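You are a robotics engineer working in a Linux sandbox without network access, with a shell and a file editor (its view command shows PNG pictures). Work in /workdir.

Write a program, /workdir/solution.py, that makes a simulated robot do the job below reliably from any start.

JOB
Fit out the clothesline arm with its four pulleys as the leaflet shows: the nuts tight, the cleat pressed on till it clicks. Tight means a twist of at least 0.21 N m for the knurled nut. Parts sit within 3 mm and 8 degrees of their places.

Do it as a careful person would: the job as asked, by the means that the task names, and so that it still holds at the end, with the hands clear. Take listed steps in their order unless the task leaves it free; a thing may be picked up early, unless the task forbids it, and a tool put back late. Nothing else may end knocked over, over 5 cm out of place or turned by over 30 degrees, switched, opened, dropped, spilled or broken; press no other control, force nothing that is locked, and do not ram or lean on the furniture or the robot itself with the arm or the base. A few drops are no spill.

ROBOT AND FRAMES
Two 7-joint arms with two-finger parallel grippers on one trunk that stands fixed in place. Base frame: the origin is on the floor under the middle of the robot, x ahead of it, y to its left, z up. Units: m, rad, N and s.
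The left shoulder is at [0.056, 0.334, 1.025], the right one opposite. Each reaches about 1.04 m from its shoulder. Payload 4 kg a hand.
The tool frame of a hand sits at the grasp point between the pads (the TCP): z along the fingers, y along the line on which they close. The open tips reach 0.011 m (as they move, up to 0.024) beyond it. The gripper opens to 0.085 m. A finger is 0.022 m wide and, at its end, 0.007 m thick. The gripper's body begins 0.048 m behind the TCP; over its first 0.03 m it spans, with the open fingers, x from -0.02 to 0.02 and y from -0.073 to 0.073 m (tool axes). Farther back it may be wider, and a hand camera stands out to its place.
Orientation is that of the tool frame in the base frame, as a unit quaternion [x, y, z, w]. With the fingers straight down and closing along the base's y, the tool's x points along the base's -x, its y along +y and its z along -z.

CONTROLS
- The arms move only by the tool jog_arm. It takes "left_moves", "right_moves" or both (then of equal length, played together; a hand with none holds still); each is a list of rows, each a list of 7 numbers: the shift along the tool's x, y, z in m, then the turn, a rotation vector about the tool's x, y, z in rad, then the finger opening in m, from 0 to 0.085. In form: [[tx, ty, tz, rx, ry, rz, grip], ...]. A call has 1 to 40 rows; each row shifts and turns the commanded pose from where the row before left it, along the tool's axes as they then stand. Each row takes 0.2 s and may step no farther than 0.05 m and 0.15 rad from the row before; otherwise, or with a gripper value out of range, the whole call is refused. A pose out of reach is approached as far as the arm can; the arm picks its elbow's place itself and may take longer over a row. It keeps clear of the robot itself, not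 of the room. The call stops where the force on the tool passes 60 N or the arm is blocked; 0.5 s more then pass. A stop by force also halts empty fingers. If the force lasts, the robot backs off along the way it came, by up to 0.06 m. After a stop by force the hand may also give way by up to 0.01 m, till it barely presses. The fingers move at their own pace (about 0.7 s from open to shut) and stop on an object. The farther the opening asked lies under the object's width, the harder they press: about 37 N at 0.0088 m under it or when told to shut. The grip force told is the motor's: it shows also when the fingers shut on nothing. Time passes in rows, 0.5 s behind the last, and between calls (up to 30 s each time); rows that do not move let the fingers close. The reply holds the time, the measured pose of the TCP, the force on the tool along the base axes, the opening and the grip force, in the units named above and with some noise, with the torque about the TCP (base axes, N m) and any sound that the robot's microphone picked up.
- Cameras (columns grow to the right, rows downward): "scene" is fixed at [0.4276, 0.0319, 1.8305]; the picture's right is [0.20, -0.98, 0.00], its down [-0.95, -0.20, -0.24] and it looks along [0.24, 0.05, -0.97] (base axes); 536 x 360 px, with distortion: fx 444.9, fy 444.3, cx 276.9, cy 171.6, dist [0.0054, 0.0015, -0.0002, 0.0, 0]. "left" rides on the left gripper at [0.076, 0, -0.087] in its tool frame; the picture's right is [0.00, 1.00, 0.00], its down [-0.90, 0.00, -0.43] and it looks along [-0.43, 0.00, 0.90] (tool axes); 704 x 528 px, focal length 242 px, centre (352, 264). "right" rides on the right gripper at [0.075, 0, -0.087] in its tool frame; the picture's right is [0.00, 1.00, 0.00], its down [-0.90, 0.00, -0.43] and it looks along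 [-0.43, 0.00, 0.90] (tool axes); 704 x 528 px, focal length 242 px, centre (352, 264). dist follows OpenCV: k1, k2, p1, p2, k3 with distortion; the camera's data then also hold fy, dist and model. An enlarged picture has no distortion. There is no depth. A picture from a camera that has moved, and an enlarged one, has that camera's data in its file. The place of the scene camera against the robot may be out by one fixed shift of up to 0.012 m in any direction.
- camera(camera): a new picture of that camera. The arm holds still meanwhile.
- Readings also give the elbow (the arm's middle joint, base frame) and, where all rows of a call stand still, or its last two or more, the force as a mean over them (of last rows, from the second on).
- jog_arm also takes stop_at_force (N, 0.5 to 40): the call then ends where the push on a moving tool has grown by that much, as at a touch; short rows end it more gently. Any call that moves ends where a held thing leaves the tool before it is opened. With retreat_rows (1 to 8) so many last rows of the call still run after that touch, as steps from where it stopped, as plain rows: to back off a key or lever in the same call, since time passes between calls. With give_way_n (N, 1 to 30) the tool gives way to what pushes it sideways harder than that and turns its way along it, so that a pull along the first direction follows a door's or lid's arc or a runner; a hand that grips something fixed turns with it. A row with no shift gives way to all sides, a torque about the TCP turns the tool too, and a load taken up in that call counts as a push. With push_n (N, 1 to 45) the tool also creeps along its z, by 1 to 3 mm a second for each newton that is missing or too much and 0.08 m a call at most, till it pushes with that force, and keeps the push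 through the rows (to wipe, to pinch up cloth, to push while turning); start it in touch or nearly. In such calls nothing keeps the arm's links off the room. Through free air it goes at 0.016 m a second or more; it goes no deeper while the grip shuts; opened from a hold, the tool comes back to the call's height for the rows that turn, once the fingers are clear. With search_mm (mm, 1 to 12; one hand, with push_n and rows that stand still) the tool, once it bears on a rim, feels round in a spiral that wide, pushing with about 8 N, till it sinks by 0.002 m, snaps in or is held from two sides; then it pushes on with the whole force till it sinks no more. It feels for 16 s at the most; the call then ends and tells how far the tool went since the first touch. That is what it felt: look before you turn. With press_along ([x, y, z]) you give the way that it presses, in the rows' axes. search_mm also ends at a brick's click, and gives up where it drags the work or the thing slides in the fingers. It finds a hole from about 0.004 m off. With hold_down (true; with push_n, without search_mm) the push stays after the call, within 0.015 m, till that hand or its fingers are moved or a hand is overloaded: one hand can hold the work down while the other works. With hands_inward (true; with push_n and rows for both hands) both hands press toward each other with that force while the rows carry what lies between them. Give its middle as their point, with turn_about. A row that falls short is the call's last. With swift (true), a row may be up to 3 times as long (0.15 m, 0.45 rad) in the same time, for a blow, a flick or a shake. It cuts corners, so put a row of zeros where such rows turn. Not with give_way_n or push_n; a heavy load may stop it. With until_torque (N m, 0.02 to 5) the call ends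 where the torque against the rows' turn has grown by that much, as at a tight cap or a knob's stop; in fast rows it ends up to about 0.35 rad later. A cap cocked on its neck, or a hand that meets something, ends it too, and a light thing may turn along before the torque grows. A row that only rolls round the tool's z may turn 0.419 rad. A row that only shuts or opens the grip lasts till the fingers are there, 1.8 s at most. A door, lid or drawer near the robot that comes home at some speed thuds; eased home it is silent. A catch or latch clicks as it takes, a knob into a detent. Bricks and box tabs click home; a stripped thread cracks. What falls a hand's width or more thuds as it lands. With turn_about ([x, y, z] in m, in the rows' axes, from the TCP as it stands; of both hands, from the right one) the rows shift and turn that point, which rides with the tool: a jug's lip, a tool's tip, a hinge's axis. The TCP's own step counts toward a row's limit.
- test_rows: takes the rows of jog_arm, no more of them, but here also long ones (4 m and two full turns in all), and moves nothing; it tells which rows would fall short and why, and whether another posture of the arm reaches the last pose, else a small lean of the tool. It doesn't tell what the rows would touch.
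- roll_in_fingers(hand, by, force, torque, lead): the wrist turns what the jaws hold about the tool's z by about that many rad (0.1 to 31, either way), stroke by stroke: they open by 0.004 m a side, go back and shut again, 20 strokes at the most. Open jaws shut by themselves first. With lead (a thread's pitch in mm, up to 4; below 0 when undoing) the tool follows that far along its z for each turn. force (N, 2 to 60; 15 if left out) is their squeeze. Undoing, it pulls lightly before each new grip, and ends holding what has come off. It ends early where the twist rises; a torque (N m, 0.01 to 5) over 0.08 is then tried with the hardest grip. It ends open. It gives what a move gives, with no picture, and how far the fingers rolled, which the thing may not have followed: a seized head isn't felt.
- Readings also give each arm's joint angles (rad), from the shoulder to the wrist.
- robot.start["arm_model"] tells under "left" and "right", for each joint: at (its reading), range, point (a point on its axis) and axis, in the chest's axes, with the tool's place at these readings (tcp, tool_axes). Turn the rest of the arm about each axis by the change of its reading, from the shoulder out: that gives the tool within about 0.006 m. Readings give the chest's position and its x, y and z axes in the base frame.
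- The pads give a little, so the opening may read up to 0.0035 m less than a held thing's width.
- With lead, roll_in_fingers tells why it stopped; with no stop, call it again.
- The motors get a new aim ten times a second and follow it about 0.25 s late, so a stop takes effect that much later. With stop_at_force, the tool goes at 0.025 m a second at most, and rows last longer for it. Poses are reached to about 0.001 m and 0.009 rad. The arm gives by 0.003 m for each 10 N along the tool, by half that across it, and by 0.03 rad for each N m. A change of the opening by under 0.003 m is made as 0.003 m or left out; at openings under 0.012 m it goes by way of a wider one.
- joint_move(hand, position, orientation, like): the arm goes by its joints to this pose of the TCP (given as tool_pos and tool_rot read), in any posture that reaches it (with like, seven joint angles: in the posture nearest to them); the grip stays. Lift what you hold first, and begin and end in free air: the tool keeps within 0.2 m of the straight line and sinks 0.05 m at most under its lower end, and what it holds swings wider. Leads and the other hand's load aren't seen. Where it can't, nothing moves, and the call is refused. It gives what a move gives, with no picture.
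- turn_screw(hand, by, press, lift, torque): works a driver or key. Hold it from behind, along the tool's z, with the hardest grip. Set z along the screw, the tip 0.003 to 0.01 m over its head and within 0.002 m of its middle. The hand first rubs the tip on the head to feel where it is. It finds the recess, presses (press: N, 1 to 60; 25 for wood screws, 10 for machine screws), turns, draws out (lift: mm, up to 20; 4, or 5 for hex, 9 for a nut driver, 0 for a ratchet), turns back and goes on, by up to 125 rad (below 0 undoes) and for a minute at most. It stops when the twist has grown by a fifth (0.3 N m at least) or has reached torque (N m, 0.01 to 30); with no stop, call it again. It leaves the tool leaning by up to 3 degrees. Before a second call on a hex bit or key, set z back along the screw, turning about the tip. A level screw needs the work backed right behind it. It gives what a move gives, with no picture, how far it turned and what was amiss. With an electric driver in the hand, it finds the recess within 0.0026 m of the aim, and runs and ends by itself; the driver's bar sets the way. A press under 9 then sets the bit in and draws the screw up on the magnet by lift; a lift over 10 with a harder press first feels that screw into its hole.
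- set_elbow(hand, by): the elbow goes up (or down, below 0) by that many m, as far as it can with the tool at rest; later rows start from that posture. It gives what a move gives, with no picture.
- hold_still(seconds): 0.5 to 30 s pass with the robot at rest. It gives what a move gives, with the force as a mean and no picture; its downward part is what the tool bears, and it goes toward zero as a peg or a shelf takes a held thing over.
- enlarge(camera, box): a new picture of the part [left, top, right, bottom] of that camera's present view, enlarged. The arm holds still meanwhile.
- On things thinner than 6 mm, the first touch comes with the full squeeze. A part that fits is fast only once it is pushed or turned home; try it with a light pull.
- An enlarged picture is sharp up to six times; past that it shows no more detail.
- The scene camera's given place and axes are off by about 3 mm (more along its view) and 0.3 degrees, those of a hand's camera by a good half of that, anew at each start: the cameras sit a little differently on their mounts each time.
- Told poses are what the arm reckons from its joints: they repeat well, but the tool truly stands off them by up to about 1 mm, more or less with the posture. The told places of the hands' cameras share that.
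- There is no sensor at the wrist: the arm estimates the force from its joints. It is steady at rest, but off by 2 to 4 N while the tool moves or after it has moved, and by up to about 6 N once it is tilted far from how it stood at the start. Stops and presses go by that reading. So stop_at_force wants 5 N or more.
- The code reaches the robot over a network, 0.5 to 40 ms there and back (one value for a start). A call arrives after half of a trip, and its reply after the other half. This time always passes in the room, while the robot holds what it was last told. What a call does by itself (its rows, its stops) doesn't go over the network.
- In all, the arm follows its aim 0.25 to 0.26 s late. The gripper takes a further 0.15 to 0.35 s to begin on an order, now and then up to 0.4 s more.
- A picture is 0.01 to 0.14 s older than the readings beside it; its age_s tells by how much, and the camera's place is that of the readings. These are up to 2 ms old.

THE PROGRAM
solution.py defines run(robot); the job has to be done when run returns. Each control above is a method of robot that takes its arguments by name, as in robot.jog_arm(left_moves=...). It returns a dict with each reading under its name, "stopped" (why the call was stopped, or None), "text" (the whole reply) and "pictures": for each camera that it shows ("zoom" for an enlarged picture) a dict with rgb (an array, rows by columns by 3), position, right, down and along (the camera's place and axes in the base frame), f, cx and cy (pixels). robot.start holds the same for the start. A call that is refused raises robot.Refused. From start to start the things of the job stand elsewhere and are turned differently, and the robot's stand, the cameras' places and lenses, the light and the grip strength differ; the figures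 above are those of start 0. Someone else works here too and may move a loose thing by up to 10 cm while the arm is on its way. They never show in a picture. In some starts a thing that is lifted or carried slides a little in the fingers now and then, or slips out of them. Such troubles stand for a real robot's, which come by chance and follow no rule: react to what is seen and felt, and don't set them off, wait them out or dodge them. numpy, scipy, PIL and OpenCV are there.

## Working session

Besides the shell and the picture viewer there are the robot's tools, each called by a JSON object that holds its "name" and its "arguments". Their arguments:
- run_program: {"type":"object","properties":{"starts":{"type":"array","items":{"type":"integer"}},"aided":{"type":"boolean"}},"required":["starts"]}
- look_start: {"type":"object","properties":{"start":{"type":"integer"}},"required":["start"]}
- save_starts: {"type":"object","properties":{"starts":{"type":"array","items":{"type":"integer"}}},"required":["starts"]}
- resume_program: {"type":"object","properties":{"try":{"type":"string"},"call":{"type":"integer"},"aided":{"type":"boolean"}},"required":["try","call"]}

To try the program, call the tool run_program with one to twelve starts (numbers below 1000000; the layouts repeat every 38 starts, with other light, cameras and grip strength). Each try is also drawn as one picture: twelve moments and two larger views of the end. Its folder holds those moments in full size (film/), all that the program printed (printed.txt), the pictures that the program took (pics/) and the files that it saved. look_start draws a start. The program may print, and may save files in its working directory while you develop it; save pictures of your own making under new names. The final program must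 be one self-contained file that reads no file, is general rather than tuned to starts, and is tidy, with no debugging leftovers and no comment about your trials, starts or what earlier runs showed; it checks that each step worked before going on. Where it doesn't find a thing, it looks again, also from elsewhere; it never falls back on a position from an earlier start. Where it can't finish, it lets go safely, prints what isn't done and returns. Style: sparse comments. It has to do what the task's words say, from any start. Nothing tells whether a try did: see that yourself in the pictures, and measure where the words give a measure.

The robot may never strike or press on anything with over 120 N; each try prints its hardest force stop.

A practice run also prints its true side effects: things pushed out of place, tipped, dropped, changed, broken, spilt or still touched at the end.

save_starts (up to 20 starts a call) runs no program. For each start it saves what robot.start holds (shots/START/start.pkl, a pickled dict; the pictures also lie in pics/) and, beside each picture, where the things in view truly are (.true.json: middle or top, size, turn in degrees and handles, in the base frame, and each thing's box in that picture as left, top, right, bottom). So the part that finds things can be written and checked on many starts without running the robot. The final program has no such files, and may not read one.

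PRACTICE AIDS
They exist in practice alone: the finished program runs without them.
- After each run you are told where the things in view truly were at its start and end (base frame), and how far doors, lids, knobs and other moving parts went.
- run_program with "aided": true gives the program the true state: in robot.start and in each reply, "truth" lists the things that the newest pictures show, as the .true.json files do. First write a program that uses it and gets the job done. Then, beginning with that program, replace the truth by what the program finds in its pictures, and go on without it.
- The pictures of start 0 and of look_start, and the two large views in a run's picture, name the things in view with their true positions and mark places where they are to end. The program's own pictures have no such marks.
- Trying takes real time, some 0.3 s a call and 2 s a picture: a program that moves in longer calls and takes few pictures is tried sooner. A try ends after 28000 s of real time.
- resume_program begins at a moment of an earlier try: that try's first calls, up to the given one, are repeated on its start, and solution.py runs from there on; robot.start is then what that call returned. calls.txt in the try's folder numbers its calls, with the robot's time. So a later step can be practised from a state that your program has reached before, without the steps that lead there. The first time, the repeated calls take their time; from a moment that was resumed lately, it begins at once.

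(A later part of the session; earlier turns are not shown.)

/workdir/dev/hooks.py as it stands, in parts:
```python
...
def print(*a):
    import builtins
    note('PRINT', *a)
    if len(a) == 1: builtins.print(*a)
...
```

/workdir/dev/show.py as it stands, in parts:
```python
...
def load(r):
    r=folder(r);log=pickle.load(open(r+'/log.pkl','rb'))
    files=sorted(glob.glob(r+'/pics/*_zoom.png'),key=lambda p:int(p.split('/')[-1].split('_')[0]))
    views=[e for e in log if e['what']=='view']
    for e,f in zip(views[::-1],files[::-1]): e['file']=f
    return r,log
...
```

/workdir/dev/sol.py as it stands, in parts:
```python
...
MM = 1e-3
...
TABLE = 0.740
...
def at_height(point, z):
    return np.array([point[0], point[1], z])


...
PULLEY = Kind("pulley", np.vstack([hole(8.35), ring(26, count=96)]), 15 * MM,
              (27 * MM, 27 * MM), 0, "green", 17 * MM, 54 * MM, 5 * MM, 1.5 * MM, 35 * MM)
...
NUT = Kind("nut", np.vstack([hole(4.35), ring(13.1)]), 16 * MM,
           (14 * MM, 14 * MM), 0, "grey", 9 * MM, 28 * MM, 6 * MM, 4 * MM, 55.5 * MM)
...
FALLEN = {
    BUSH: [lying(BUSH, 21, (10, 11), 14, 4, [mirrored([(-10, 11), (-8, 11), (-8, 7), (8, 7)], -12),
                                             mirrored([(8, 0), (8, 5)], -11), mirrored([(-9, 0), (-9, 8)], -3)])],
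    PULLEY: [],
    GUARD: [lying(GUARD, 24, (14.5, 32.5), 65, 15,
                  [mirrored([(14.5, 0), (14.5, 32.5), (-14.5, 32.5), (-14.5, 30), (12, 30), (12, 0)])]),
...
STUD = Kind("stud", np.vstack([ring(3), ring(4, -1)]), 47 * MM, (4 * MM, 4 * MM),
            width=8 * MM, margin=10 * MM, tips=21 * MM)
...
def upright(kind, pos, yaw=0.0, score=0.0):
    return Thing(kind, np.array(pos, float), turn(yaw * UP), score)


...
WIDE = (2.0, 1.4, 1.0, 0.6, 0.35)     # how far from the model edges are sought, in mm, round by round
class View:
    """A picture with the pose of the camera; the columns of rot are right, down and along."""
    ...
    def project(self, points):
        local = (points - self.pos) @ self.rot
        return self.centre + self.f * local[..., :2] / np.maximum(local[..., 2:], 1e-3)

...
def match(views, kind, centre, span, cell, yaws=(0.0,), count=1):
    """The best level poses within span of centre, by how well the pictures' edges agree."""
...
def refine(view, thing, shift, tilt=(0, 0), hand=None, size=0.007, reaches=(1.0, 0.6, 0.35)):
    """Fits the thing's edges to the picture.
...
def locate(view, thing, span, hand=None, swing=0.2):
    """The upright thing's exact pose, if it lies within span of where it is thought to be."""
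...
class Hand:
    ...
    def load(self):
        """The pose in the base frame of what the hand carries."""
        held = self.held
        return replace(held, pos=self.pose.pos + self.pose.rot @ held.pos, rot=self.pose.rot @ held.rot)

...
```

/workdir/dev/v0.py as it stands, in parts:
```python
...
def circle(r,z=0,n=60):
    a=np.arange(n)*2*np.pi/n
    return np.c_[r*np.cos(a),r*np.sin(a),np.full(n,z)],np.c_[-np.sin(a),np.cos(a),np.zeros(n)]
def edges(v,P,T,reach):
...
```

{"name": "run_program", "arguments": {"starts": [20,21,22,23,24,25,26,27,28,29]}}

```text
start 20: the program ran to its end; ended at 1044 s after 483 calls; force stops 0; side effects: none; picture: runs/036_start20/film.png
truly, at the start (base frame, m): clothesline arm middle [0.741, 0.084, 0.77], turned -99.0 degrees; pulley bush middle [0.582, 0.517, 0.753], turned -99.0 degrees; line pulley middle [0.731, 0.461, 0.751], turned -99.0 degrees; line guard middle [0.75, -0.159, 0.758], turned -90.0 degrees; pulley bush middle [0.573, 0.464, 0.753], turned -99.0 degrees; line pulley middle [0.714, 0.362, 0.751], turned -99.0 degrees; line guard middle [0.75, -0.213, 0.758], turned -90.0 degrees; pulley bush middle [0.564, 0.41, 0.753], turned -99.0 degrees; line pulley middle [0.646, 0.475, 0.751], turned -99.0 degrees; line guard middle [0.75, -0.267, 0.758], turned -90.0 degrees; pulley bush middle [0.555, 0.357, 0.753], turned -99.0 degrees; line pulley middle [0.63, 0.376, 0.751], turned -99.0 degrees; line guard middle [0.75, -0.321, 0.758], turned -90.0 degrees; knurled nut middle [0.667, -0.159, 0.752], turned -90.0 degrees; knurled nut middle [0.667, -0.213, 0.752], turned -90.0 degrees; knurled nut middle [0.667, -0.267, 0.752], turned -90.0 degrees
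truly, at the end (base frame, m): clothesline arm middle [0.664, 0.074, 0.77], turned -88.0 degrees; pulley bush middle [0.665, 0.041, 0.767], turned 158.0 degrees; line pulley middle [0.662, 0.122, 0.768], turned -130.0 degrees; line guard middle [0.667, -0.038, 0.765], turned -88.0 degrees; pulley bush middle [0.662, 0.122, 0.767], turned -149.0 degrees; line pulley middle [0.66, 0.202, 0.767], turned -115.0 degrees; line guard middle [0.662, 0.122, 0.765], turned -89.0 degrees; pulley bush middle [0.659, 0.202, 0.767], turned -121.0 degrees; line pulley middle [0.666, -0.038, 0.768], turned -145.0 degrees; line guard middle [0.664, 0.041, 0.765], turned -89.0 degrees; pulley bush middle [0.667, -0.038, 0.767], turned -180.0 degrees; line pulley middle [0.664, 0.042, 0.768], turned -131.0 degrees; line guard middle [0.659, 0.202, 0.765], turned 92.0 degrees; knurled nut middle [0.665, 0.042, 0.788], turned 100.0 degrees; knurled nut middle [0.662, 0.122, 0.788], turned 155.0 degrees; knurled nut middle [0.659, 0.202, 0.788], turned 179.0 degrees
the bush was not gripped; trying again

start 21: the program ran to its end; ended at 873 s after 411 calls; force stops 0; side effects: none; picture: runs/036_start21/film.png
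truly, at the start (base frame, m): clothesline arm middle [0.569, 0.058, 0.77], turned -90.0 degrees; pulley bush middle [0.435, 0.459, 0.753], turned -89.0 degrees; line pulley middle [0.592, 0.43, 0.751], turned -89.0 degrees; line guard middle [0.599, -0.205, 0.758], turned -91.0 degrees; pulley bush middle [0.436, 0.405, 0.753], turned -89.0 degrees; line pulley middle [0.593, 0.33, 0.751], turned -89.0 degrees; line guard middle [0.598, -0.259, 0.758], turned -91.0 degrees; pulley bush middle [0.437, 0.351, 0.753], turned -89.0 degrees; line pulley middle [0.506, 0.428, 0.751], turned -89.0 degrees; line guard middle [0.597, -0.313, 0.758], turned -91.0 degrees; pulley bush middle [0.437, 0.297, 0.753], turned -89.0 degrees; line pulley middle [0.507, 0.329, 0.751], turned -89.0 degrees; line guard middle [0.596, -0.367, 0.758], turned -91.0 degrees; knurled nut middle [0.516, -0.204, 0.752], turned -91.0 degrees; knurled nut middle [0.515, -0.258, 0.752], turned -91.0 degrees; knurled nut middle [0.514, -0.312, 0.752], turned -91.0 degrees
truly, at the end (base frame, m): clothesline arm middle [0.568, 0.058, 0.77], turned -91.0 degrees; pulley bush middle [0.567, -0.054, 0.767], turned 163.0 degrees; line pulley middle [0.567, -0.054, 0.767], turned -138.0 degrees; line guard middle [0.57, 0.186, 0.765], turned -90.0 degrees; pulley bush middle [0.57, 0.186, 0.767], turned -117.0 degrees; line pulley middle [0.568, 0.026, 0.768], turned -121.0 degrees; line guard middle [0.569, 0.107, 0.765], turned -91.0 degrees; pulley bush middle [0.569, 0.106, 0.767], turned -119.0 degrees; line pulley middle [0.569, 0.106, 0.768], turned -126.0 degrees; line guard middle [0.568, 0.027, 0.765], turned -91.0 degrees; pulley bush middle [0.568, 0.026, 0.767], turned -36.0 degrees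; line pulley middle [0.569, 0.187, 0.768], turned -106.0 degrees; line guard middle [0.567, -0.053, 0.765], turned 89.0 degrees; knurled nut middle [0.567, -0.054, 0.788], turned 70.0 degrees; knurled nut middle [0.569, 0.106, 0.788], turned 150.0 degrees; knurled nut middle [0.57, 0.186, 0.788], turned -178.0 degrees

start 22: the program ran to its end; ended at 904 s after 401 calls; force stops 0; side effects: none; picture: runs/036_start22/film.png
truly, at the start (base frame, m): clothesline arm middle [0.624, -0.053, 0.77], turned -84.0 degrees; pulley bush middle [0.48, 0.372, 0.753], turned -97.0 degrees; line pulley middle [0.631, 0.322, 0.751], turned -97.0 degrees; line guard middle [0.644, -0.295, 0.758], turned -87.0 degrees; pulley bush middle [0.473, 0.319, 0.753], turned -97.0 degrees; line pulley middle [0.618, 0.223, 0.751], turned -97.0 degrees; line guard middle [0.647, -0.348, 0.758], turned -87.0 degrees; pulley bush middle [0.466, 0.265, 0.753], turned -97.0 degrees; line pulley middle [0.545, 0.333, 0.751], turned -97.0 degrees; line guard middle [0.65, -0.402, 0.758], turned -87.0 degrees; pulley bush middle [0.459, 0.212, 0.753], turned -97.0 degrees; line pulley middle [0.533, 0.233, 0.751], turned -97.0 degrees; line guard middle [0.653, -0.456, 0.758], turned -87.0 degrees; knurled nut middle [0.561, -0.299, 0.752], turned -87.0 degrees; knurled nut middle [0.564, -0.353, 0.752], turned -87.0 degrees; knurled nut middle [0.567, -0.407, 0.752], turned -87.0 degrees
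truly, at the end (base frame, m): clothesline arm middle [0.622, -0.053, 0.77], turned -84.0 degrees; pulley bush middle [0.634, -0.164, 0.767], turned -83.0 degrees; line pulley middle [0.625, -0.086, 0.768], turned -133.0 degrees; line guard middle [0.635, -0.165, 0.765], turned -83.0 degrees; pulley bush middle [0.609, 0.073, 0.767], turned -121.0 degrees; line pulley middle [0.609, 0.073, 0.768], turned -112.0 degrees; line guard middle [0.626, -0.086, 0.765], turned 96.0 degrees; pulley bush middle [0.618, -0.006, 0.767], turned -119.0 degrees; line pulley middle [0.634, -0.164, 0.768], turned -138.0 degrees; line guard middle [0.618, -0.005, 0.765], turned 96.0 degrees; pulley bush middle [0.626, -0.085, 0.767], turned -168.0 degrees; line pulley middle [0.617, -0.005, 0.767], turned -117.0 degrees; line guard middle [0.609, 0.074, 0.765], turned 96.0 degrees; knurled nut middle [0.634, -0.165, 0.788], turned -143.0 degrees; knurled nut middle [0.617, -0.006, 0.788], turned 165.0 degrees; knurled nut middle [0.609, 0.074, 0.788], turned 164.0 degrees
the cleat was not gripped; trying again

start 23: the program ran to its end; ended at 856 s after 380 calls; force stops 0; side effects: none; picture: runs/036_start23/film.png
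truly, at the start (base frame, m): clothesline arm middle [0.619, -0.048, 0.77], turned -91.0 degrees; pulley bush middle [0.463, 0.346, 0.753], turned -89.0 degrees; line pulley middle [0.619, 0.317, 0.751], turned -89.0 degrees; line guard middle [0.651, -0.297, 0.758], turned -91.0 degrees; pulley bush middle [0.463, 0.292, 0.753], turned -89.0 degrees; line pulley middle [0.62, 0.217, 0.751], turned -89.0 degrees; line guard middle [0.65, -0.351, 0.758], turned -91.0 degrees; pulley bush middle [0.464, 0.238, 0.753], turned -89.0 degrees; line pulley middle [0.533, 0.316, 0.751], turned -89.0 degrees; line guard middle [0.65, -0.405, 0.758], turned -91.0 degrees; pulley bush middle [0.464, 0.184, 0.753], turned -89.0 degrees; line pulley middle [0.534, 0.216, 0.751], turned -89.0 degrees; line guard middle [0.649, -0.459, 0.758], turned -91.0 degrees; knurled nut middle [0.568, -0.296, 0.752], turned -91.0 degrees; knurled nut middle [0.567, -0.35, 0.752], turned -91.0 degrees; knurled nut middle [0.567, -0.404, 0.752], turned -91.0 degrees
truly, at the end (base frame, m): clothesline arm middle [0.621, -0.047, 0.77], turned -91.0 degrees; pulley bush middle [0.619, -0.16, 0.767], turned -80.0 degrees; line pulley middle [0.619, -0.16, 0.767], turned -125.0 degrees; line guard middle [0.622, 0.001, 0.765], turned -91.0 degrees; pulley bush middle [0.623, 0.0, 0.767], turned -109.0 degrees; line pulley middle [0.622, 0.0, 0.768], turned -109.0 degrees; line guard middle [0.619, -0.16, 0.765], turned -91.0 degrees; pulley bush middle [0.624, 0.081, 0.767], turned -98.0 degrees; line pulley middle [0.621, -0.079, 0.767], turned -121.0 degrees; line guard middle [0.621, -0.079, 0.765], turned 89.0 degrees; pulley bush middle [0.621, -0.079, 0.767], turned -167.0 degrees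; line pulley middle [0.624, 0.08, 0.768], turned -98.0 degrees; line guard middle [0.624, 0.081, 0.765], turned 89.0 degrees; knurled nut middle [0.619, -0.159, 0.788], turned 64.0 degrees; knurled nut middle [0.624, 0.081, 0.788], turned 164.0 degrees; knurled nut middle [0.622, 0.001, 0.788], turned 166.0 degrees

start 24: the program ran to its end; ended at 1105 s after 539 calls; force stops 0; side effects: none; picture: runs/036_start24/film.png
truly, at the start (base frame, m): clothesline arm middle [0.687, -0.061, 0.77], turned -89.0 degrees; pulley bush middle [0.573, 0.364, 0.753], turned -95.0 degrees; line pulley middle [0.725, 0.319, 0.751], turned -95.0 degrees; line guard middle [0.737, -0.315, 0.758], turned -97.0 degrees; pulley bush middle [0.568, 0.31, 0.753], turned -95.0 degrees; line pulley middle [0.716, 0.219, 0.751], turned -95.0 degrees; line guard middle [0.731, -0.369, 0.758], turned -97.0 degrees; pulley bush middle [0.563, 0.256, 0.753], turned -95.0 degrees; line pulley middle [0.64, 0.327, 0.751], turned -95.0 degrees; line guard middle [0.725, -0.423, 0.758], turned -97.0 degrees; pulley bush middle [0.558, 0.203, 0.753], turned -95.0 degrees; line pulley middle [0.631, 0.227, 0.751], turned -95.0 degrees; line guard middle [0.718, -0.476, 0.758], turned -97.0 degrees; knurled nut middle [0.655, -0.306, 0.752], turned -97.0 degrees; knurled nut middle [0.649, -0.359, 0.752], turned -97.0 degrees; knurled nut middle [0.642, -0.413, 0.752], turned -97.0 degrees
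truly, at the end (base frame, m): clothesline arm middle [0.663, -0.068, 0.77], turned -86.0 degrees; pulley bush middle [0.671, -0.18, 0.767], turned 136.0 degrees; line pulley middle [0.66, -0.021, 0.768], turned -130.0 degrees; line guard middle [0.654, 0.058, 0.765], turned -86.0 degrees; pulley bush middle [0.661, -0.021, 0.767], turned -136.0 degrees; line pulley middle [0.671, -0.18, 0.768], turned -132.0 degrees; line guard middle [0.666, -0.1, 0.765], turned -86.0 degrees; pulley bush middle [0.655, 0.059, 0.767], turned -110.0 degrees; line pulley middle [0.666, -0.1, 0.768], turned -135.0 degrees; line guard middle [0.671, -0.181, 0.765], turned 93.0 degrees; pulley bush middle [0.666, -0.1, 0.767], turned -132.0 degrees; line pulley middle [0.655, 0.059, 0.768], turned -106.0 degrees; line guard middle [0.661, -0.021, 0.765], turned 94.0 degrees; knurled nut middle [0.665, -0.1, 0.788], turned 68.0 degrees; knurled nut middle [0.655, 0.059, 0.788], turned 169.0 degrees; knurled nut middle [0.66, -0.021, 0.788], turned 157.0 degrees
the pulley is not on its post; trying again
the pulley does not go onto its post; trying again
the pulley was not gripped; trying again

start 25: the program ran to its end; ended at 973 s after 462 calls; force stops 0; side effects: none; picture: runs/036_start25/film.png
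truly, at the start (base frame, m): clothesline arm middle [0.728, 0.086, 0.77], turned -86.0 degrees; pulley bush middle [0.568, 0.536, 0.753], turned -89.0 degrees; line pulley middle [0.725, 0.508, 0.751], turned -89.0 degrees; line guard middle [0.749, -0.166, 0.758], turned -95.0 degrees; pulley bush middle [0.569, 0.482, 0.753], turned -89.0 degrees; line pulley middle [0.727, 0.408, 0.751], turned -89.0 degrees; line guard middle [0.745, -0.22, 0.758], turned -95.0 degrees; pulley bush middle [0.57, 0.428, 0.753], turned -89.0 degrees; line pulley middle [0.639, 0.506, 0.751], turned -89.0 degrees; line guard middle [0.74, -0.274, 0.758], turned -95.0 degrees; pulley bush middle [0.571, 0.374, 0.753], turned -89.0 degrees; line pulley middle [0.641, 0.406, 0.751], turned -89.0 degrees; line guard middle [0.736, -0.327, 0.758], turned -95.0 degrees; knurled nut middle [0.666, -0.159, 0.752], turned -95.0 degrees; knurled nut middle [0.662, -0.213, 0.752], turned -95.0 degrees; knurled nut middle [0.657, -0.267, 0.752], turned -95.0 degrees
truly, at the end (base frame, m): clothesline arm middle [0.645, 0.074, 0.77], turned -74.0 degrees; pulley bush middle [0.655, 0.043, 0.767], turned 173.0 degrees; line pulley middle [0.676, -0.033, 0.768], turned -134.0 degrees; line guard middle [0.609, 0.197, 0.765], turned -74.0 degrees; pulley bush middle [0.632, 0.12, 0.767], turned -128.0 degrees; line pulley middle [0.61, 0.198, 0.768], turned -109.0 degrees; line guard middle [0.632, 0.121, 0.765], turned -74.0 degrees; pulley bush middle [0.61, 0.198, 0.767], turned -111.0 degrees; line pulley middle [0.632, 0.12, 0.767], turned -127.0 degrees; line guard middle [0.654, 0.044, 0.765], turned -74.0 degrees; pulley bush middle [0.676, -0.033, 0.767], turned 166.0 degrees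; line pulley middle [0.654, 0.043, 0.768], turned -123.0 degrees; line guard middle [0.677, -0.033, 0.765], turned -74.0 degrees; knurled nut middle [0.654, 0.044, 0.788], turned 86.0 degrees; knurled nut middle [0.61, 0.197, 0.788], turned 178.0 degrees; knurled nut middle [0.632, 0.12, 0.788], turned 177.0 degrees

start 26: the program ran to its end; ended at 1151 s after 546 calls; force stops 0; side effects: none; picture: runs/036_start26/film.png
truly, at the start (base frame, m): clothesline arm middle [0.694, 0.077, 0.77], turned -88.0 degrees; pulley bush middle [0.504, 0.476, 0.753], turned -74.0 degrees; line pulley middle [0.663, 0.49, 0.751], turned -74.0 degrees; line guard middle [0.683, -0.163, 0.758], turned -86.0 degrees; pulley bush middle [0.519, 0.424, 0.753], turned -74.0 degrees; line pulley middle [0.691, 0.394, 0.751], turned -74.0 degrees; line guard middle [0.686, -0.216, 0.758], turned -86.0 degrees; pulley bush middle [0.534, 0.372, 0.753], turned -74.0 degrees; line pulley middle [0.58, 0.466, 0.751], turned -74.0 degrees; line guard middle [0.689, -0.27, 0.758], turned -86.0 degrees; pulley bush middle [0.55, 0.32, 0.753], turned -74.0 degrees; line pulley middle [0.608, 0.37, 0.751], turned -74.0 degrees; line guard middle [0.693, -0.324, 0.758], turned -86.0 degrees; knurled nut middle [0.6, -0.168, 0.752], turned -86.0 degrees; knurled nut middle [0.603, -0.222, 0.752], turned -86.0 degrees; knurled nut middle [0.607, -0.276, 0.752], turned -86.0 degrees
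truly, at the end (base frame, m): clothesline arm middle [0.668, 0.072, 0.77], turned -86.0 degrees; pulley bush middle [0.676, -0.04, 0.767], turned 148.0 degrees; line pulley middle [0.671, 0.041, 0.768], turned -114.0 degrees; line guard middle [0.659, 0.2, 0.765], turned -88.0 degrees; pulley bush middle [0.659, 0.199, 0.767], turned -98.0 degrees; line pulley middle [0.659, 0.199, 0.768], turned -92.0 degrees; line guard middle [0.671, 0.04, 0.765], turned -86.0 degrees; pulley bush middle [0.665, 0.121, 0.767], turned -97.0 degrees; line pulley middle [0.676, -0.04, 0.768], turned -119.0 degrees; line guard middle [0.676, -0.04, 0.765], turned -86.0 degrees; pulley bush middle [0.671, 0.04, 0.767], turned -48.0 degrees; line pulley middle [0.664, 0.121, 0.768], turned -97.0 degrees; line guard middle [0.664, 0.12, 0.765], turned 94.0 degrees; knurled nut middle [0.671, 0.04, 0.788], turned 82.0 degrees; knurled nut middle [0.665, 0.12, 0.788], turned 166.0 degrees; knurled nut middle [0.659, 0.2, 0.788], turned -11.0 degrees
the left hand did not get there: stopped in row 8 (left hand): the held thing left the tool; the commanded pose is now the measured one; trying again
the nut is not on its post; trying again
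the right hand did not get there: stopped in row 16 (right hand): the held thing left the tool; the commanded pose is now the measured one; trying again
the clothesline arm is not where it was; trying again
the clothesline arm is not where it was; trying again

start 27: the program ran to its end; ended at 872 s after 410 calls; force stops 0; side effects: none; picture: runs/036_start27/film.png
truly, at the start (base frame, m): clothesline arm middle [0.572, 0.04, 0.77], turned -95.0 degrees; pulley bush middle [0.474, 0.44, 0.753], turned -88.0 degrees; line pulley middle [0.631, 0.415, 0.751], turned -88.0 degrees; line guard middle [0.6, -0.209, 0.758], turned -90.0 degrees; pulley bush middle [0.476, 0.386, 0.753], turned -88.0 degrees; line pulley middle [0.635, 0.315, 0.751], turned -88.0 degrees; line guard middle [0.6, -0.263, 0.758], turned -90.0 degrees; pulley bush middle [0.479, 0.332, 0.753], turned -88.0 degrees; line pulley middle [0.545, 0.412, 0.751], turned -88.0 degrees; line guard middle [0.6, -0.317, 0.758], turned -90.0 degrees; pulley bush middle [0.481, 0.278, 0.753], turned -88.0 degrees; line pulley middle [0.55, 0.312, 0.751], turned -88.0 degrees; line guard middle [0.6, -0.371, 0.758], turned -90.0 degrees; knurled nut middle [0.517, -0.209, 0.752], turned -90.0 degrees; knurled nut middle [0.517, -0.263, 0.752], turned -90.0 degrees; knurled nut middle [0.517, -0.317, 0.752], turned -90.0 degrees
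truly, at the end (base frame, m): clothesline arm middle [0.571, 0.04, 0.77], turned -95.0 degrees; pulley bush middle [0.568, 0.008, 0.767], turned 145.0 degrees; line pulley middle [0.56, -0.071, 0.768], turned -136.0 degrees; line guard middle [0.583, 0.167, 0.765], turned -96.0 degrees; pulley bush middle [0.575, 0.088, 0.767], turned -94.0 degrees; line pulley middle [0.582, 0.168, 0.768], turned -104.0 degrees; line guard middle [0.575, 0.088, 0.765], turned -95.0 degrees; pulley bush middle [0.583, 0.168, 0.767], turned -105.0 degrees; line pulley middle [0.568, 0.008, 0.768], turned -130.0 degrees; line guard middle [0.567, 0.008, 0.765], turned -95.0 degrees; pulley bush middle [0.56, -0.071, 0.767], turned -30.0 degrees; line pulley middle [0.576, 0.088, 0.768], turned -111.0 degrees; line guard middle [0.56, -0.072, 0.765], turned 84.0 degrees; knurled nut middle [0.568, 0.008, 0.788], turned 78.0 degrees; knurled nut middle [0.575, 0.088, 0.788], turned 149.0 degrees; knurled nut middle [0.582, 0.167, 0.788], turned 125.0 degrees
the bush was not gripped; trying again

start 28: the program ran to its end; ended at 930 s after 418 calls; force stops 0; side effects: none; picture: runs/036_start28/film.png
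truly, at the start (base frame, m): clothesline arm middle [0.661, 0.082, 0.77], turned -89.0 degrees; pulley bush middle [0.526, 0.51, 0.753], turned -91.0 degrees; line pulley middle [0.681, 0.477, 0.751], turned -91.0 degrees; line guard middle [0.68, -0.162, 0.758], turned -83.0 degrees; pulley bush middle [0.525, 0.456, 0.753], turned -91.0 degrees; line pulley middle [0.68, 0.377, 0.751], turned -91.0 degrees; line guard middle [0.686, -0.216, 0.758], turned -83.0 degrees; pulley bush middle [0.524, 0.402, 0.753], turned -91.0 degrees; line pulley middle [0.595, 0.478, 0.751], turned -91.0 degrees; line guard middle [0.692, -0.269, 0.758], turned -83.0 degrees; pulley bush middle [0.523, 0.348, 0.753], turned -91.0 degrees; line pulley middle [0.594, 0.378, 0.751], turned -91.0 degrees; line guard middle [0.698, -0.323, 0.758], turned -83.0 degrees; knurled nut middle [0.597, -0.172, 0.752], turned -83.0 degrees; knurled nut middle [0.603, -0.225, 0.752], turned -83.0 degrees; knurled nut middle [0.61, -0.279, 0.752], turned -83.0 degrees
truly, at the end (base frame, m): clothesline arm middle [0.659, 0.083, 0.77], turned -89.0 degrees; pulley bush middle [0.66, 0.05, 0.767], turned 124.0 degrees; line pulley middle [0.659, 0.131, 0.767], turned -123.0 degrees; line guard middle [0.658, 0.211, 0.765], turned -90.0 degrees; pulley bush middle [0.658, 0.211, 0.767], turned -118.0 degrees; line pulley middle [0.658, 0.211, 0.768], turned -106.0 degrees; line guard middle [0.66, 0.051, 0.765], turned -89.0 degrees; pulley bush middle [0.659, 0.131, 0.767], turned -119.0 degrees; line pulley middle [0.66, -0.029, 0.768], turned -137.0 degrees; line guard middle [0.661, -0.03, 0.765], turned 90.0 degrees; pulley bush middle [0.661, -0.029, 0.767], turned 148.0 degrees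; line pulley middle [0.66, 0.051, 0.768], turned -121.0 degrees; line guard middle [0.659, 0.132, 0.765], turned 91.0 degrees; knurled nut middle [0.66, 0.051, 0.788], turned 85.0 degrees; knurled nut middle [0.658, 0.211, 0.788], turned 179.0 degrees; knurled nut middle [0.659, 0.131, 0.788], turned 174.0 degrees

start 29: the program ran to its end; ended at 873 s after 412 calls; force stops 0; side effects: none; picture: runs/036_start29/film.png
truly, at the start (base frame, m): clothesline arm middle [0.563, 0.051, 0.77], turned -92.0 degrees; pulley bush middle [0.453, 0.451, 0.753], turned -90.0 degrees; line pulley middle [0.609, 0.42, 0.751], turned -90.0 degrees; line guard middle [0.644, -0.209, 0.758], turned -95.0 degrees; pulley bush middle [0.453, 0.397, 0.753], turned -90.0 degrees; line pulley middle [0.609, 0.32, 0.751], turned -90.0 degrees; line guard middle [0.639, -0.262, 0.758], turned -95.0 degrees; pulley bush middle [0.453, 0.343, 0.753], turned -90.0 degrees; line pulley middle [0.523, 0.42, 0.751], turned -90.0 degrees; line guard middle [0.634, -0.316, 0.758], turned -95.0 degrees; pulley bush middle [0.453, 0.289, 0.753], turned -90.0 degrees; line pulley middle [0.523, 0.32, 0.751], turned -90.0 degrees; line guard middle [0.63, -0.37, 0.758], turned -95.0 degrees; knurled nut middle [0.561, -0.201, 0.752], turned -95.0 degrees; knurled nut middle [0.556, -0.255, 0.752], turned -95.0 degrees; knurled nut middle [0.552, -0.309, 0.752], turned -95.0 degrees
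truly, at the end (base frame, m): clothesline arm middle [0.562, 0.051, 0.77], turned -92.0 degrees; pulley bush middle [0.561, 0.019, 0.767], turned 149.0 degrees; line pulley middle [0.56, 0.018, 0.768], turned -132.0 degrees; line guard middle [0.568, 0.178, 0.765], turned -93.0 degrees; pulley bush middle [0.568, 0.179, 0.767], turned -119.0 degrees; line pulley middle [0.568, 0.178, 0.768], turned -107.0 degrees; line guard middle [0.565, 0.099, 0.765], turned -93.0 degrees; pulley bush middle [0.564, 0.099, 0.767], turned -118.0 degrees; line pulley middle [0.558, -0.061, 0.768], turned -141.0 degrees; line guard middle [0.561, 0.019, 0.765], turned -93.0 degrees; pulley bush middle [0.558, -0.061, 0.767], turned -41.0 degrees; line pulley middle [0.564, 0.098, 0.767], turned -115.0 degrees; line guard middle [0.558, -0.061, 0.765], turned -92.0 degrees; knurled nut middle [0.561, 0.019, 0.788], turned 80.0 degrees; knurled nut middle [0.568, 0.179, 0.788], turned 179.0 degrees; knurled nut middle [0.564, 0.099, 0.788], turned 171.0 degrees
```

```bash
cd /workdir; md5sum solution.py; ls runs/036_start20 runs/036_start20/film; ls runs/036_start20/pics | tail -5; tail -4 runs/036_start20/calls.txt; for s in $(seq 20 29); do echo -n "$s rolls: "; grep -c roll_in runs/036_start$s/calls.txt; done
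```

```text
2ce9bda9e3e960c99590753cdfb96cec  solution.py
runs/036_start20:
calls.txt
film
film.png
pics
printed.txt
solution.py

runs/036_start20/film:
00_0s.png
01_40s.png
02_83s.png
03_117s.png
04_173s.png
05_244s.png
06_338s.png
07_466s.png
08_647s.png
09_763s.png
10_907s.png
11_1044s.png
529_zoom.png
531_zoom.json
531_zoom.png
538_zoom.json
538_zoom.png
480 1041.5 s jog_arm
481 1042.6 s jog_arm
482 1042.6 s enlarge
483 1044.4 s jog_arm
20 rolls: 4
21 rolls: 4
22 rolls: 4
23 rolls: 4
24 rolls: 4
25 rolls: 4
26 rolls: 5
27 rolls: 4
28 rolls: 4
29 rolls: 4
```

```bash
cd /workdir; cat > dev/endviews.py <<'E'
import sys,glob,cv2,numpy as np
tiles=[]
for s in sys.argv[2:]:
    d=f'/workdir/runs/{sys.argv[1]}_start{s}'
    f=cv2.imread(d+'/film.png'); z=cv2.imread(sorted(glob.glob(d+'/pics/*_zoom.png'),key=lambda p:int(p.split('/')[-1].split('_')[0]))[-1])
    e=cv2.imread(sorted(glob.glob(d+'/film/11_*'))[0]); h,w=e.shape[:2]
    t=np.hstack([cv2.resize(e,(390,262),interpolation=cv2.INTER_AREA),cv2.resize(z,(349,262),interpolation=cv2.INTER_AREA)])
    cv2.putText(t,s,(5,22),0,0.8,(0,255,255),2); tiles.append(t)
if len(tiles)%2: tiles.append(tiles[0]*0)
cv2.imwrite('/tmp/ends.png',np.vstack([np.hstack(tiles[i:i+2]) for i in range(0,len(tiles),2)]))
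E
python3 dev/endviews.py 036 $(seq 20 29); grep -B3 -A6 roll_in runs/036_start26/calls.txt | head -50 | tr '\n' ';'
```

```text
338 526.7 s jog_arm;339 536.1 s jog_arm;340 544.3 s jog_arm;341 569.1 s roll_in_fingers;342 570.0 s jog_arm;343 570.0 s enlarge;344 573.8 s jog_arm;345 573.8 s enlarge;346 576.4 s jog_arm;347 576.4 s enlarge;--;354 586.9 s jog_arm;355 588.2 s jog_arm;356 589.4 s jog_arm;357 601.6 s roll_in_fingers;358 602.6 s jog_arm;359 602.6 s enlarge;360 604.7 s jog_arm;361 604.7 s enlarge;362 607.5 s jog_arm;363 607.5 s enlarge;--;409 714.4 s jog_arm;410 724.1 s jog_arm;411 732.1 s jog_arm;412 768.2 s roll_in_fingers;413 769.2 s jog_arm;414 769.2 s enlarge;415 772.1 s jog_arm;416 772.2 s enlarge;417 775.5 s jog_arm;418 779.3 s jog_arm;--;447 862.8 s jog_arm;448 872.6 s jog_arm;449 880.8 s jog_arm;450 909.0 s roll_in_fingers;451 910.7 s jog_arm;452 910.7 s enlarge;453 915.4 s jog_arm;454 916.4 s hold_still;455 920.1 s jog_arm;456 920.1 s enlarge;--;472 982.6 s jog_arm;473 993.0 s jog_arm;474 1001.5 s jog_arm;475 1030.4 s roll_in_fingers;476 1031.3 s jog_arm;477 1031.4 s enlarge;
```

View /tmp/ends.png

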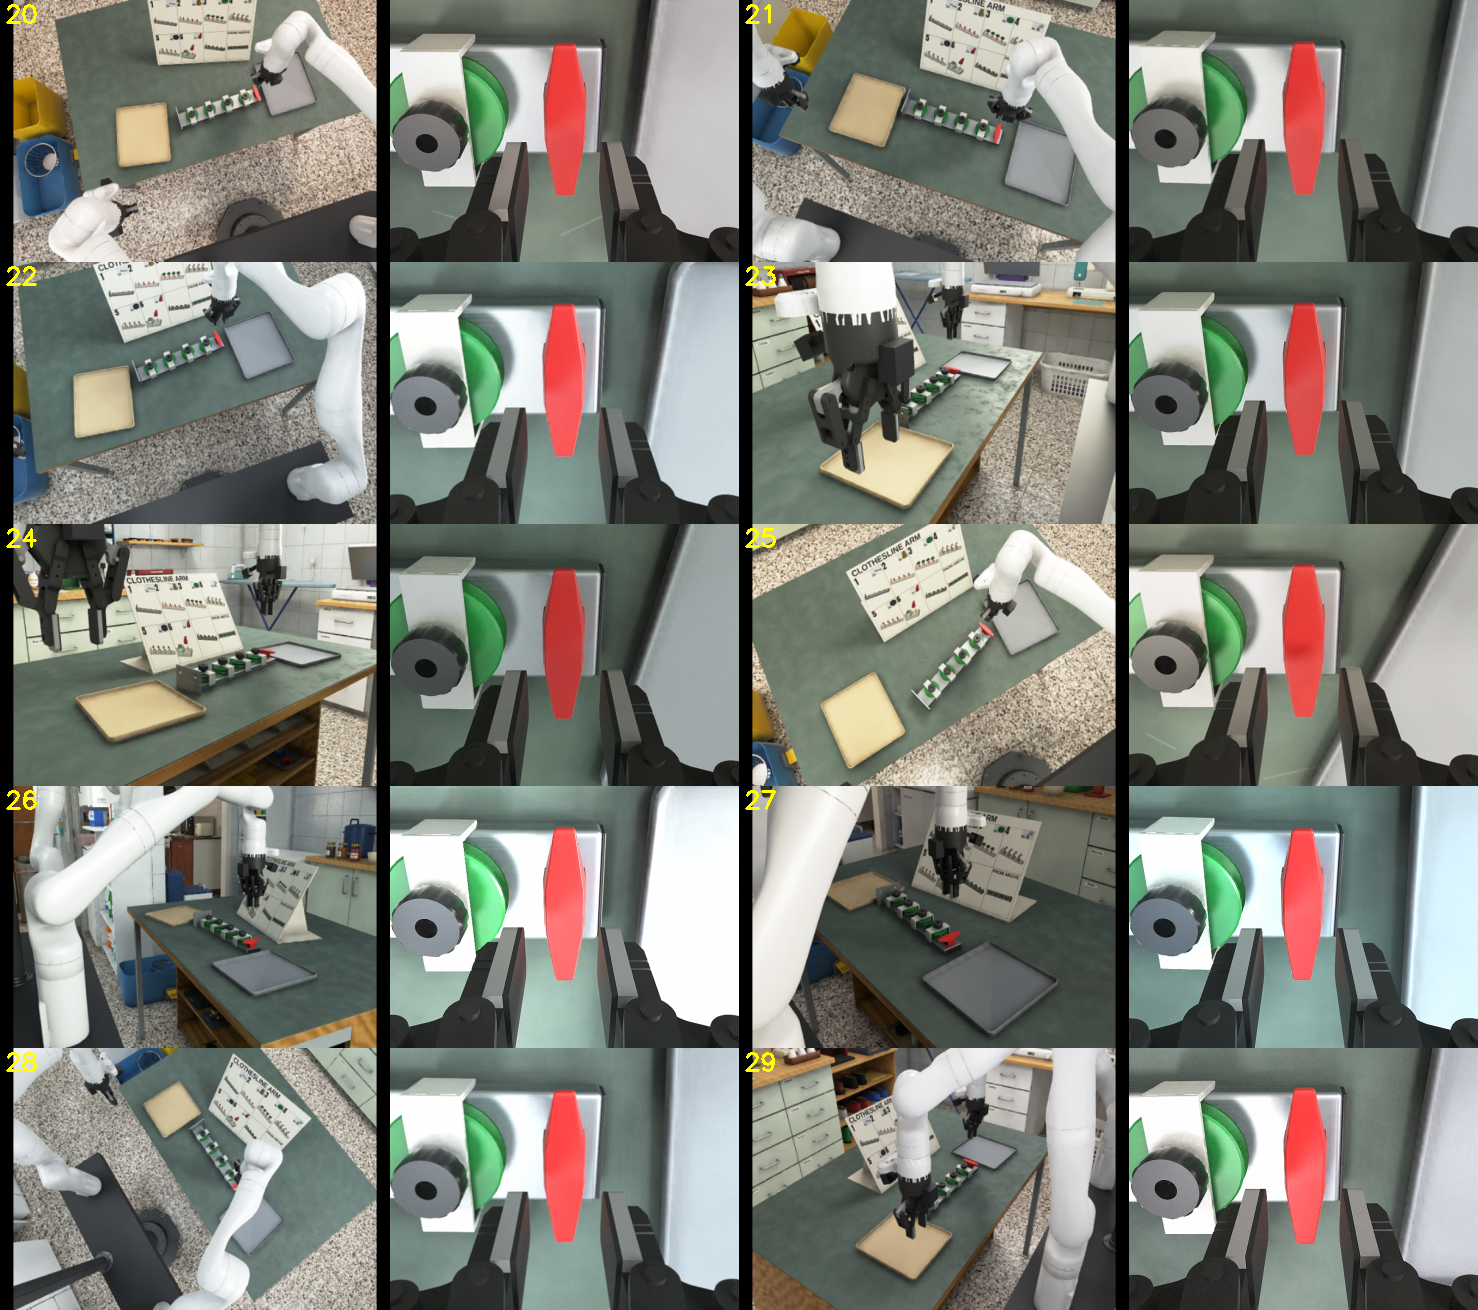

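```bash
cd /workdir; cat > dev/zooms.py <<'E'
import sys,glob,cv2,numpy as np
d='/workdir/runs/'+sys.argv[1]; a,b=int(sys.argv[2]),int(sys.argv[3]); cols=int(sys.argv[4]); W=int(sys.argv[5])
calls=[l.split() for l in open(d+'/calls.txt') if l.strip()[:1].isdigit()]
enl=[(int(c[0]),c[1]) for c in calls if c[-1]=='enlarge']
files=sorted(glob.glob(d+'/pics/*_zoom.png'),key=lambda p:int(p.split('/')[-1].split('_')[0]))
tiles=[]
for (n,t),f in list(zip(enl[::-1],files[::-1]))[::-1]:
    if a<=n<=b:
        im=cv2.resize(cv2.imread(f),(W,W*3//4),interpolation=cv2.INTER_AREA); cv2.putText(im,f'{n}',(3,14),0,0.5,(0,255,255),2); tiles.append(im)
while len(tiles)%cols: tiles.append(tiles[0]*0)
cv2.imwrite(sys.argv[6],np.vstack([np.hstack(tiles[i:i+cols]) for i in range(0,len(tiles),cols)]))
print(len(enl),len(files),len(tiles))
E
python3 dev/zooms.py 036_start24 112 300 10 150 /tmp/a.png; python3 dev/zooms.py 036_start26 290 410 8 170 /tmp/b.png
```

```text
188 188 80
178 178 40
```

View /tmp/a.png

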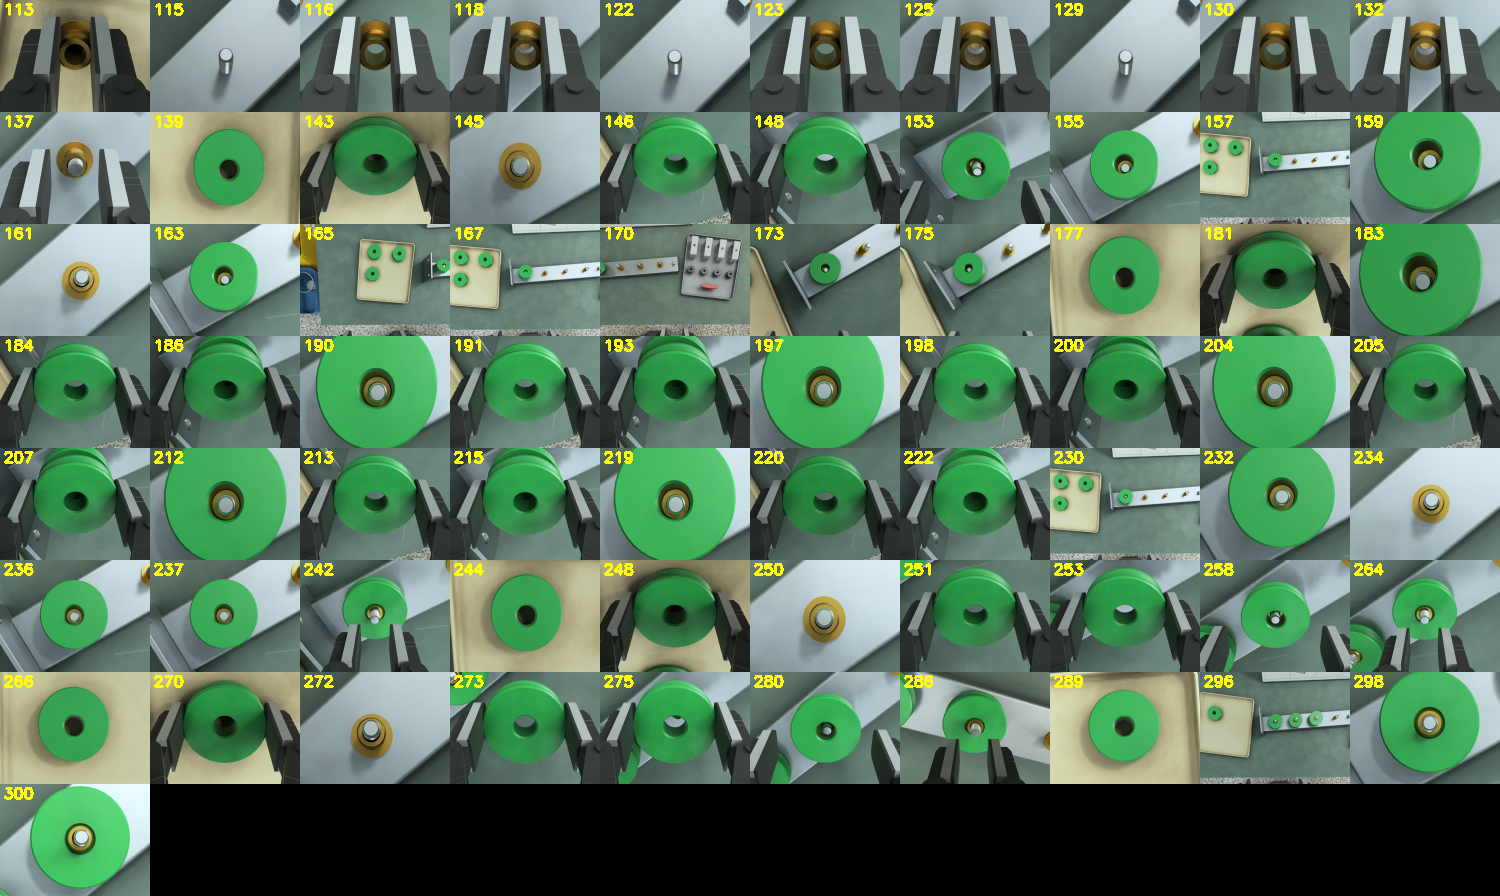

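View /tmp/b.png

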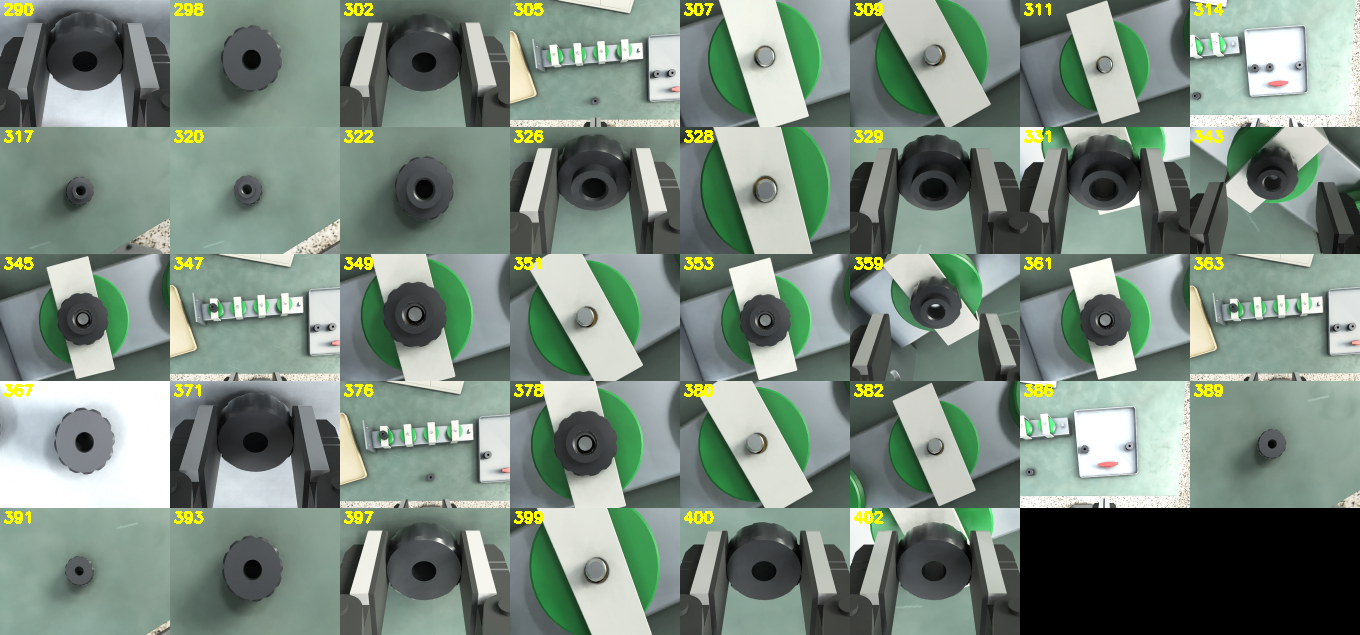

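```bash
cd /workdir/dev; cat > plain.py <<'E'
import glob,json
from sol import *
np.set_printoptions(precision=2,suppress=True,linewidth=200)
def views(run):
    d='/workdir/runs/'+run
    calls=[l.split() for l in open(d+'/calls.txt') if l.strip()[:1].isdigit()]
    enl=[int(c[0]) for c in calls if c[-1]=='enlarge']
    files=sorted(glob.glob(d+'/pics/*_zoom.png'),key=lambda p:int(p.split('/')[-1].split('_')[0]))
    return dict(zip(enl[::-1],files[::-1]))
def view(f):
    j=json.load(open(f[:-3]+'json')); j['rgb']=cv2.imread(f)[...,::-1].copy()
    return View(j,np.array(j['position']),np.array([j['right'],j['down'],j['along']]).T)
def hit(v,z):
    r=v.rot@np.array([(v.size[0]/2-v.centre[0])/v.f,(v.size[1]/2-v.centre[1])/v.f,1]); return v.pos+r*(z-v.pos[2])/r[2]
def draw(im,v,t,col=(255,0,0)):
    for p in v.project(t.pos+t.kind.edges[:,:3]@t.rot.T):
        if abs(p).max()<3000: cv2.circle(im,(int(p[0]*8),int(p[1]*8)),10,col,-1,cv2.LINE_AA,3)
def tell(t): return f"{t.pos*1e3} tilt {np.degrees(np.arccos(min(1,t.rot[2,2]))):.1f} s{t.score:.2f}"
E
cat > t26.py <<'E'
from plain import *
V=views('036_start26'); INV=FALLEN[NUT][1]; tiles=[]
for pair in ((317,320),(389,391)):
    vs=[view(V[n]) for n in pair]; c=hit(vs[0],0.75)
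    for sh in (NUT,INV):
        print(pair,'inv' if sh is INV else 'up ',[tell(match(vs,sh,at_height(c,TABLE+f*MM+sh.height),0.035,0.7*MM)[0]) for f in (0,4)])
for n in (322,393,298,367,317,389):
    v=view(V[n]); c=hit(v,0.756+(0.004 if n==367 else 0)); im=v.rgb.copy()
    for sh,col in ((NUT,(255,0,0)),(INV,(0,255,0))):
        t=locate(v,upright(sh,c),12*MM); print(n,'inv' if sh is INV else 'up ',tell(t)); draw(im,v,t,col)
    if n in (322,393): tiles.append(im)
V=views('036_start24')
for n in (153,155,163,258,280):
    v=view(V[n]); c=hit(v,0.78); im=v.rgb.copy()
    ts=[refine(v,match([v],PULLEY,at_height(c,z*MM),12*MM,0.5*MM)[0],(2,2,10),(0.15,0.15),reaches=WIDE) for z in (776,782,788,794)]
    t=max(ts,key=lambda t:t.score); print(n,tell(t)); draw(im,v,t)
    if n in (153,155): tiles.append(im)
print('stud',tell(locate(view(V[145]),upright(STUD,hit(view(V[145]),0.787)),10*MM)))
tiles=[cv2.resize(t,(520,390)) for t in tiles]
cv2.imwrite('/tmp/a.png',np.vstack([np.hstack(tiles[:2]),np.hstack(tiles[2:])])[...,::-1])
E
python3 t26.py
```

```text
(317, 320) up  ['[502.77  62.3  756.  ] tilt 0.0 s0.60', '[502.77  63.7  760.  ] tilt 0.0 s0.52']
(317, 320) inv ['[502.77  63.   756.  ] tilt 0.0 s0.58', '[502.77  62.3  760.  ] tilt 0.0 s0.47']
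(389, 391) up  ['[521.4   42.87 756.  ] tilt 0.0 s0.68', '[521.4   42.87 760.  ] tilt 0.0 s0.65']
(389, 391) inv ['[521.4   42.87 756.  ] tilt 0.0 s0.35', '[520.7   42.87 760.  ] tilt 0.0 s0.31']
322 up  [502.99  62.21 755.93] tilt 0.0 s0.39
322 inv [502.75  62.66 755.87] tilt 0.0 s0.88
393 up  [521.93  43.47 755.55] tilt 0.0 s0.99
393 inv [521.92  43.55 756.09] tilt 0.0 s0.33
298 up  [526.11  46.52 755.7 ] tilt 0.0 s0.96
298 inv [526.11  46.63 756.24] tilt 0.0 s0.29
367 up  [ 605.77 -218.73  760.18] tilt 0.0 s0.91
367 inv [ 605.91 -218.51  760.37] tilt 0.0 s0.13
317 up  [502.81  63.72 755.87] tilt 0.0 s0.51
317 inv [502.84  63.56 755.88] tilt 0.0 s0.81
389 up  [521.36  43.09 755.73] tilt 0.0 s0.93
389 inv [521.39  42.46 756.06] tilt 0.0 s0.28
153 [658.29  58.31 786.77] tilt 17.9 s0.84
155 [658.28  59.3  786.53] tilt 14.7 s0.90
163 [658.51  58.88 786.75] tilt 14.9 s0.91
258 [660.02 -21.53 787.14] tilt 0.5 s0.80
280 [ 667.29 -100.61  789.33] tilt 0.8 s0.90
stud [654.95  59.19 787.  ] tilt 0.0 s0.97
```

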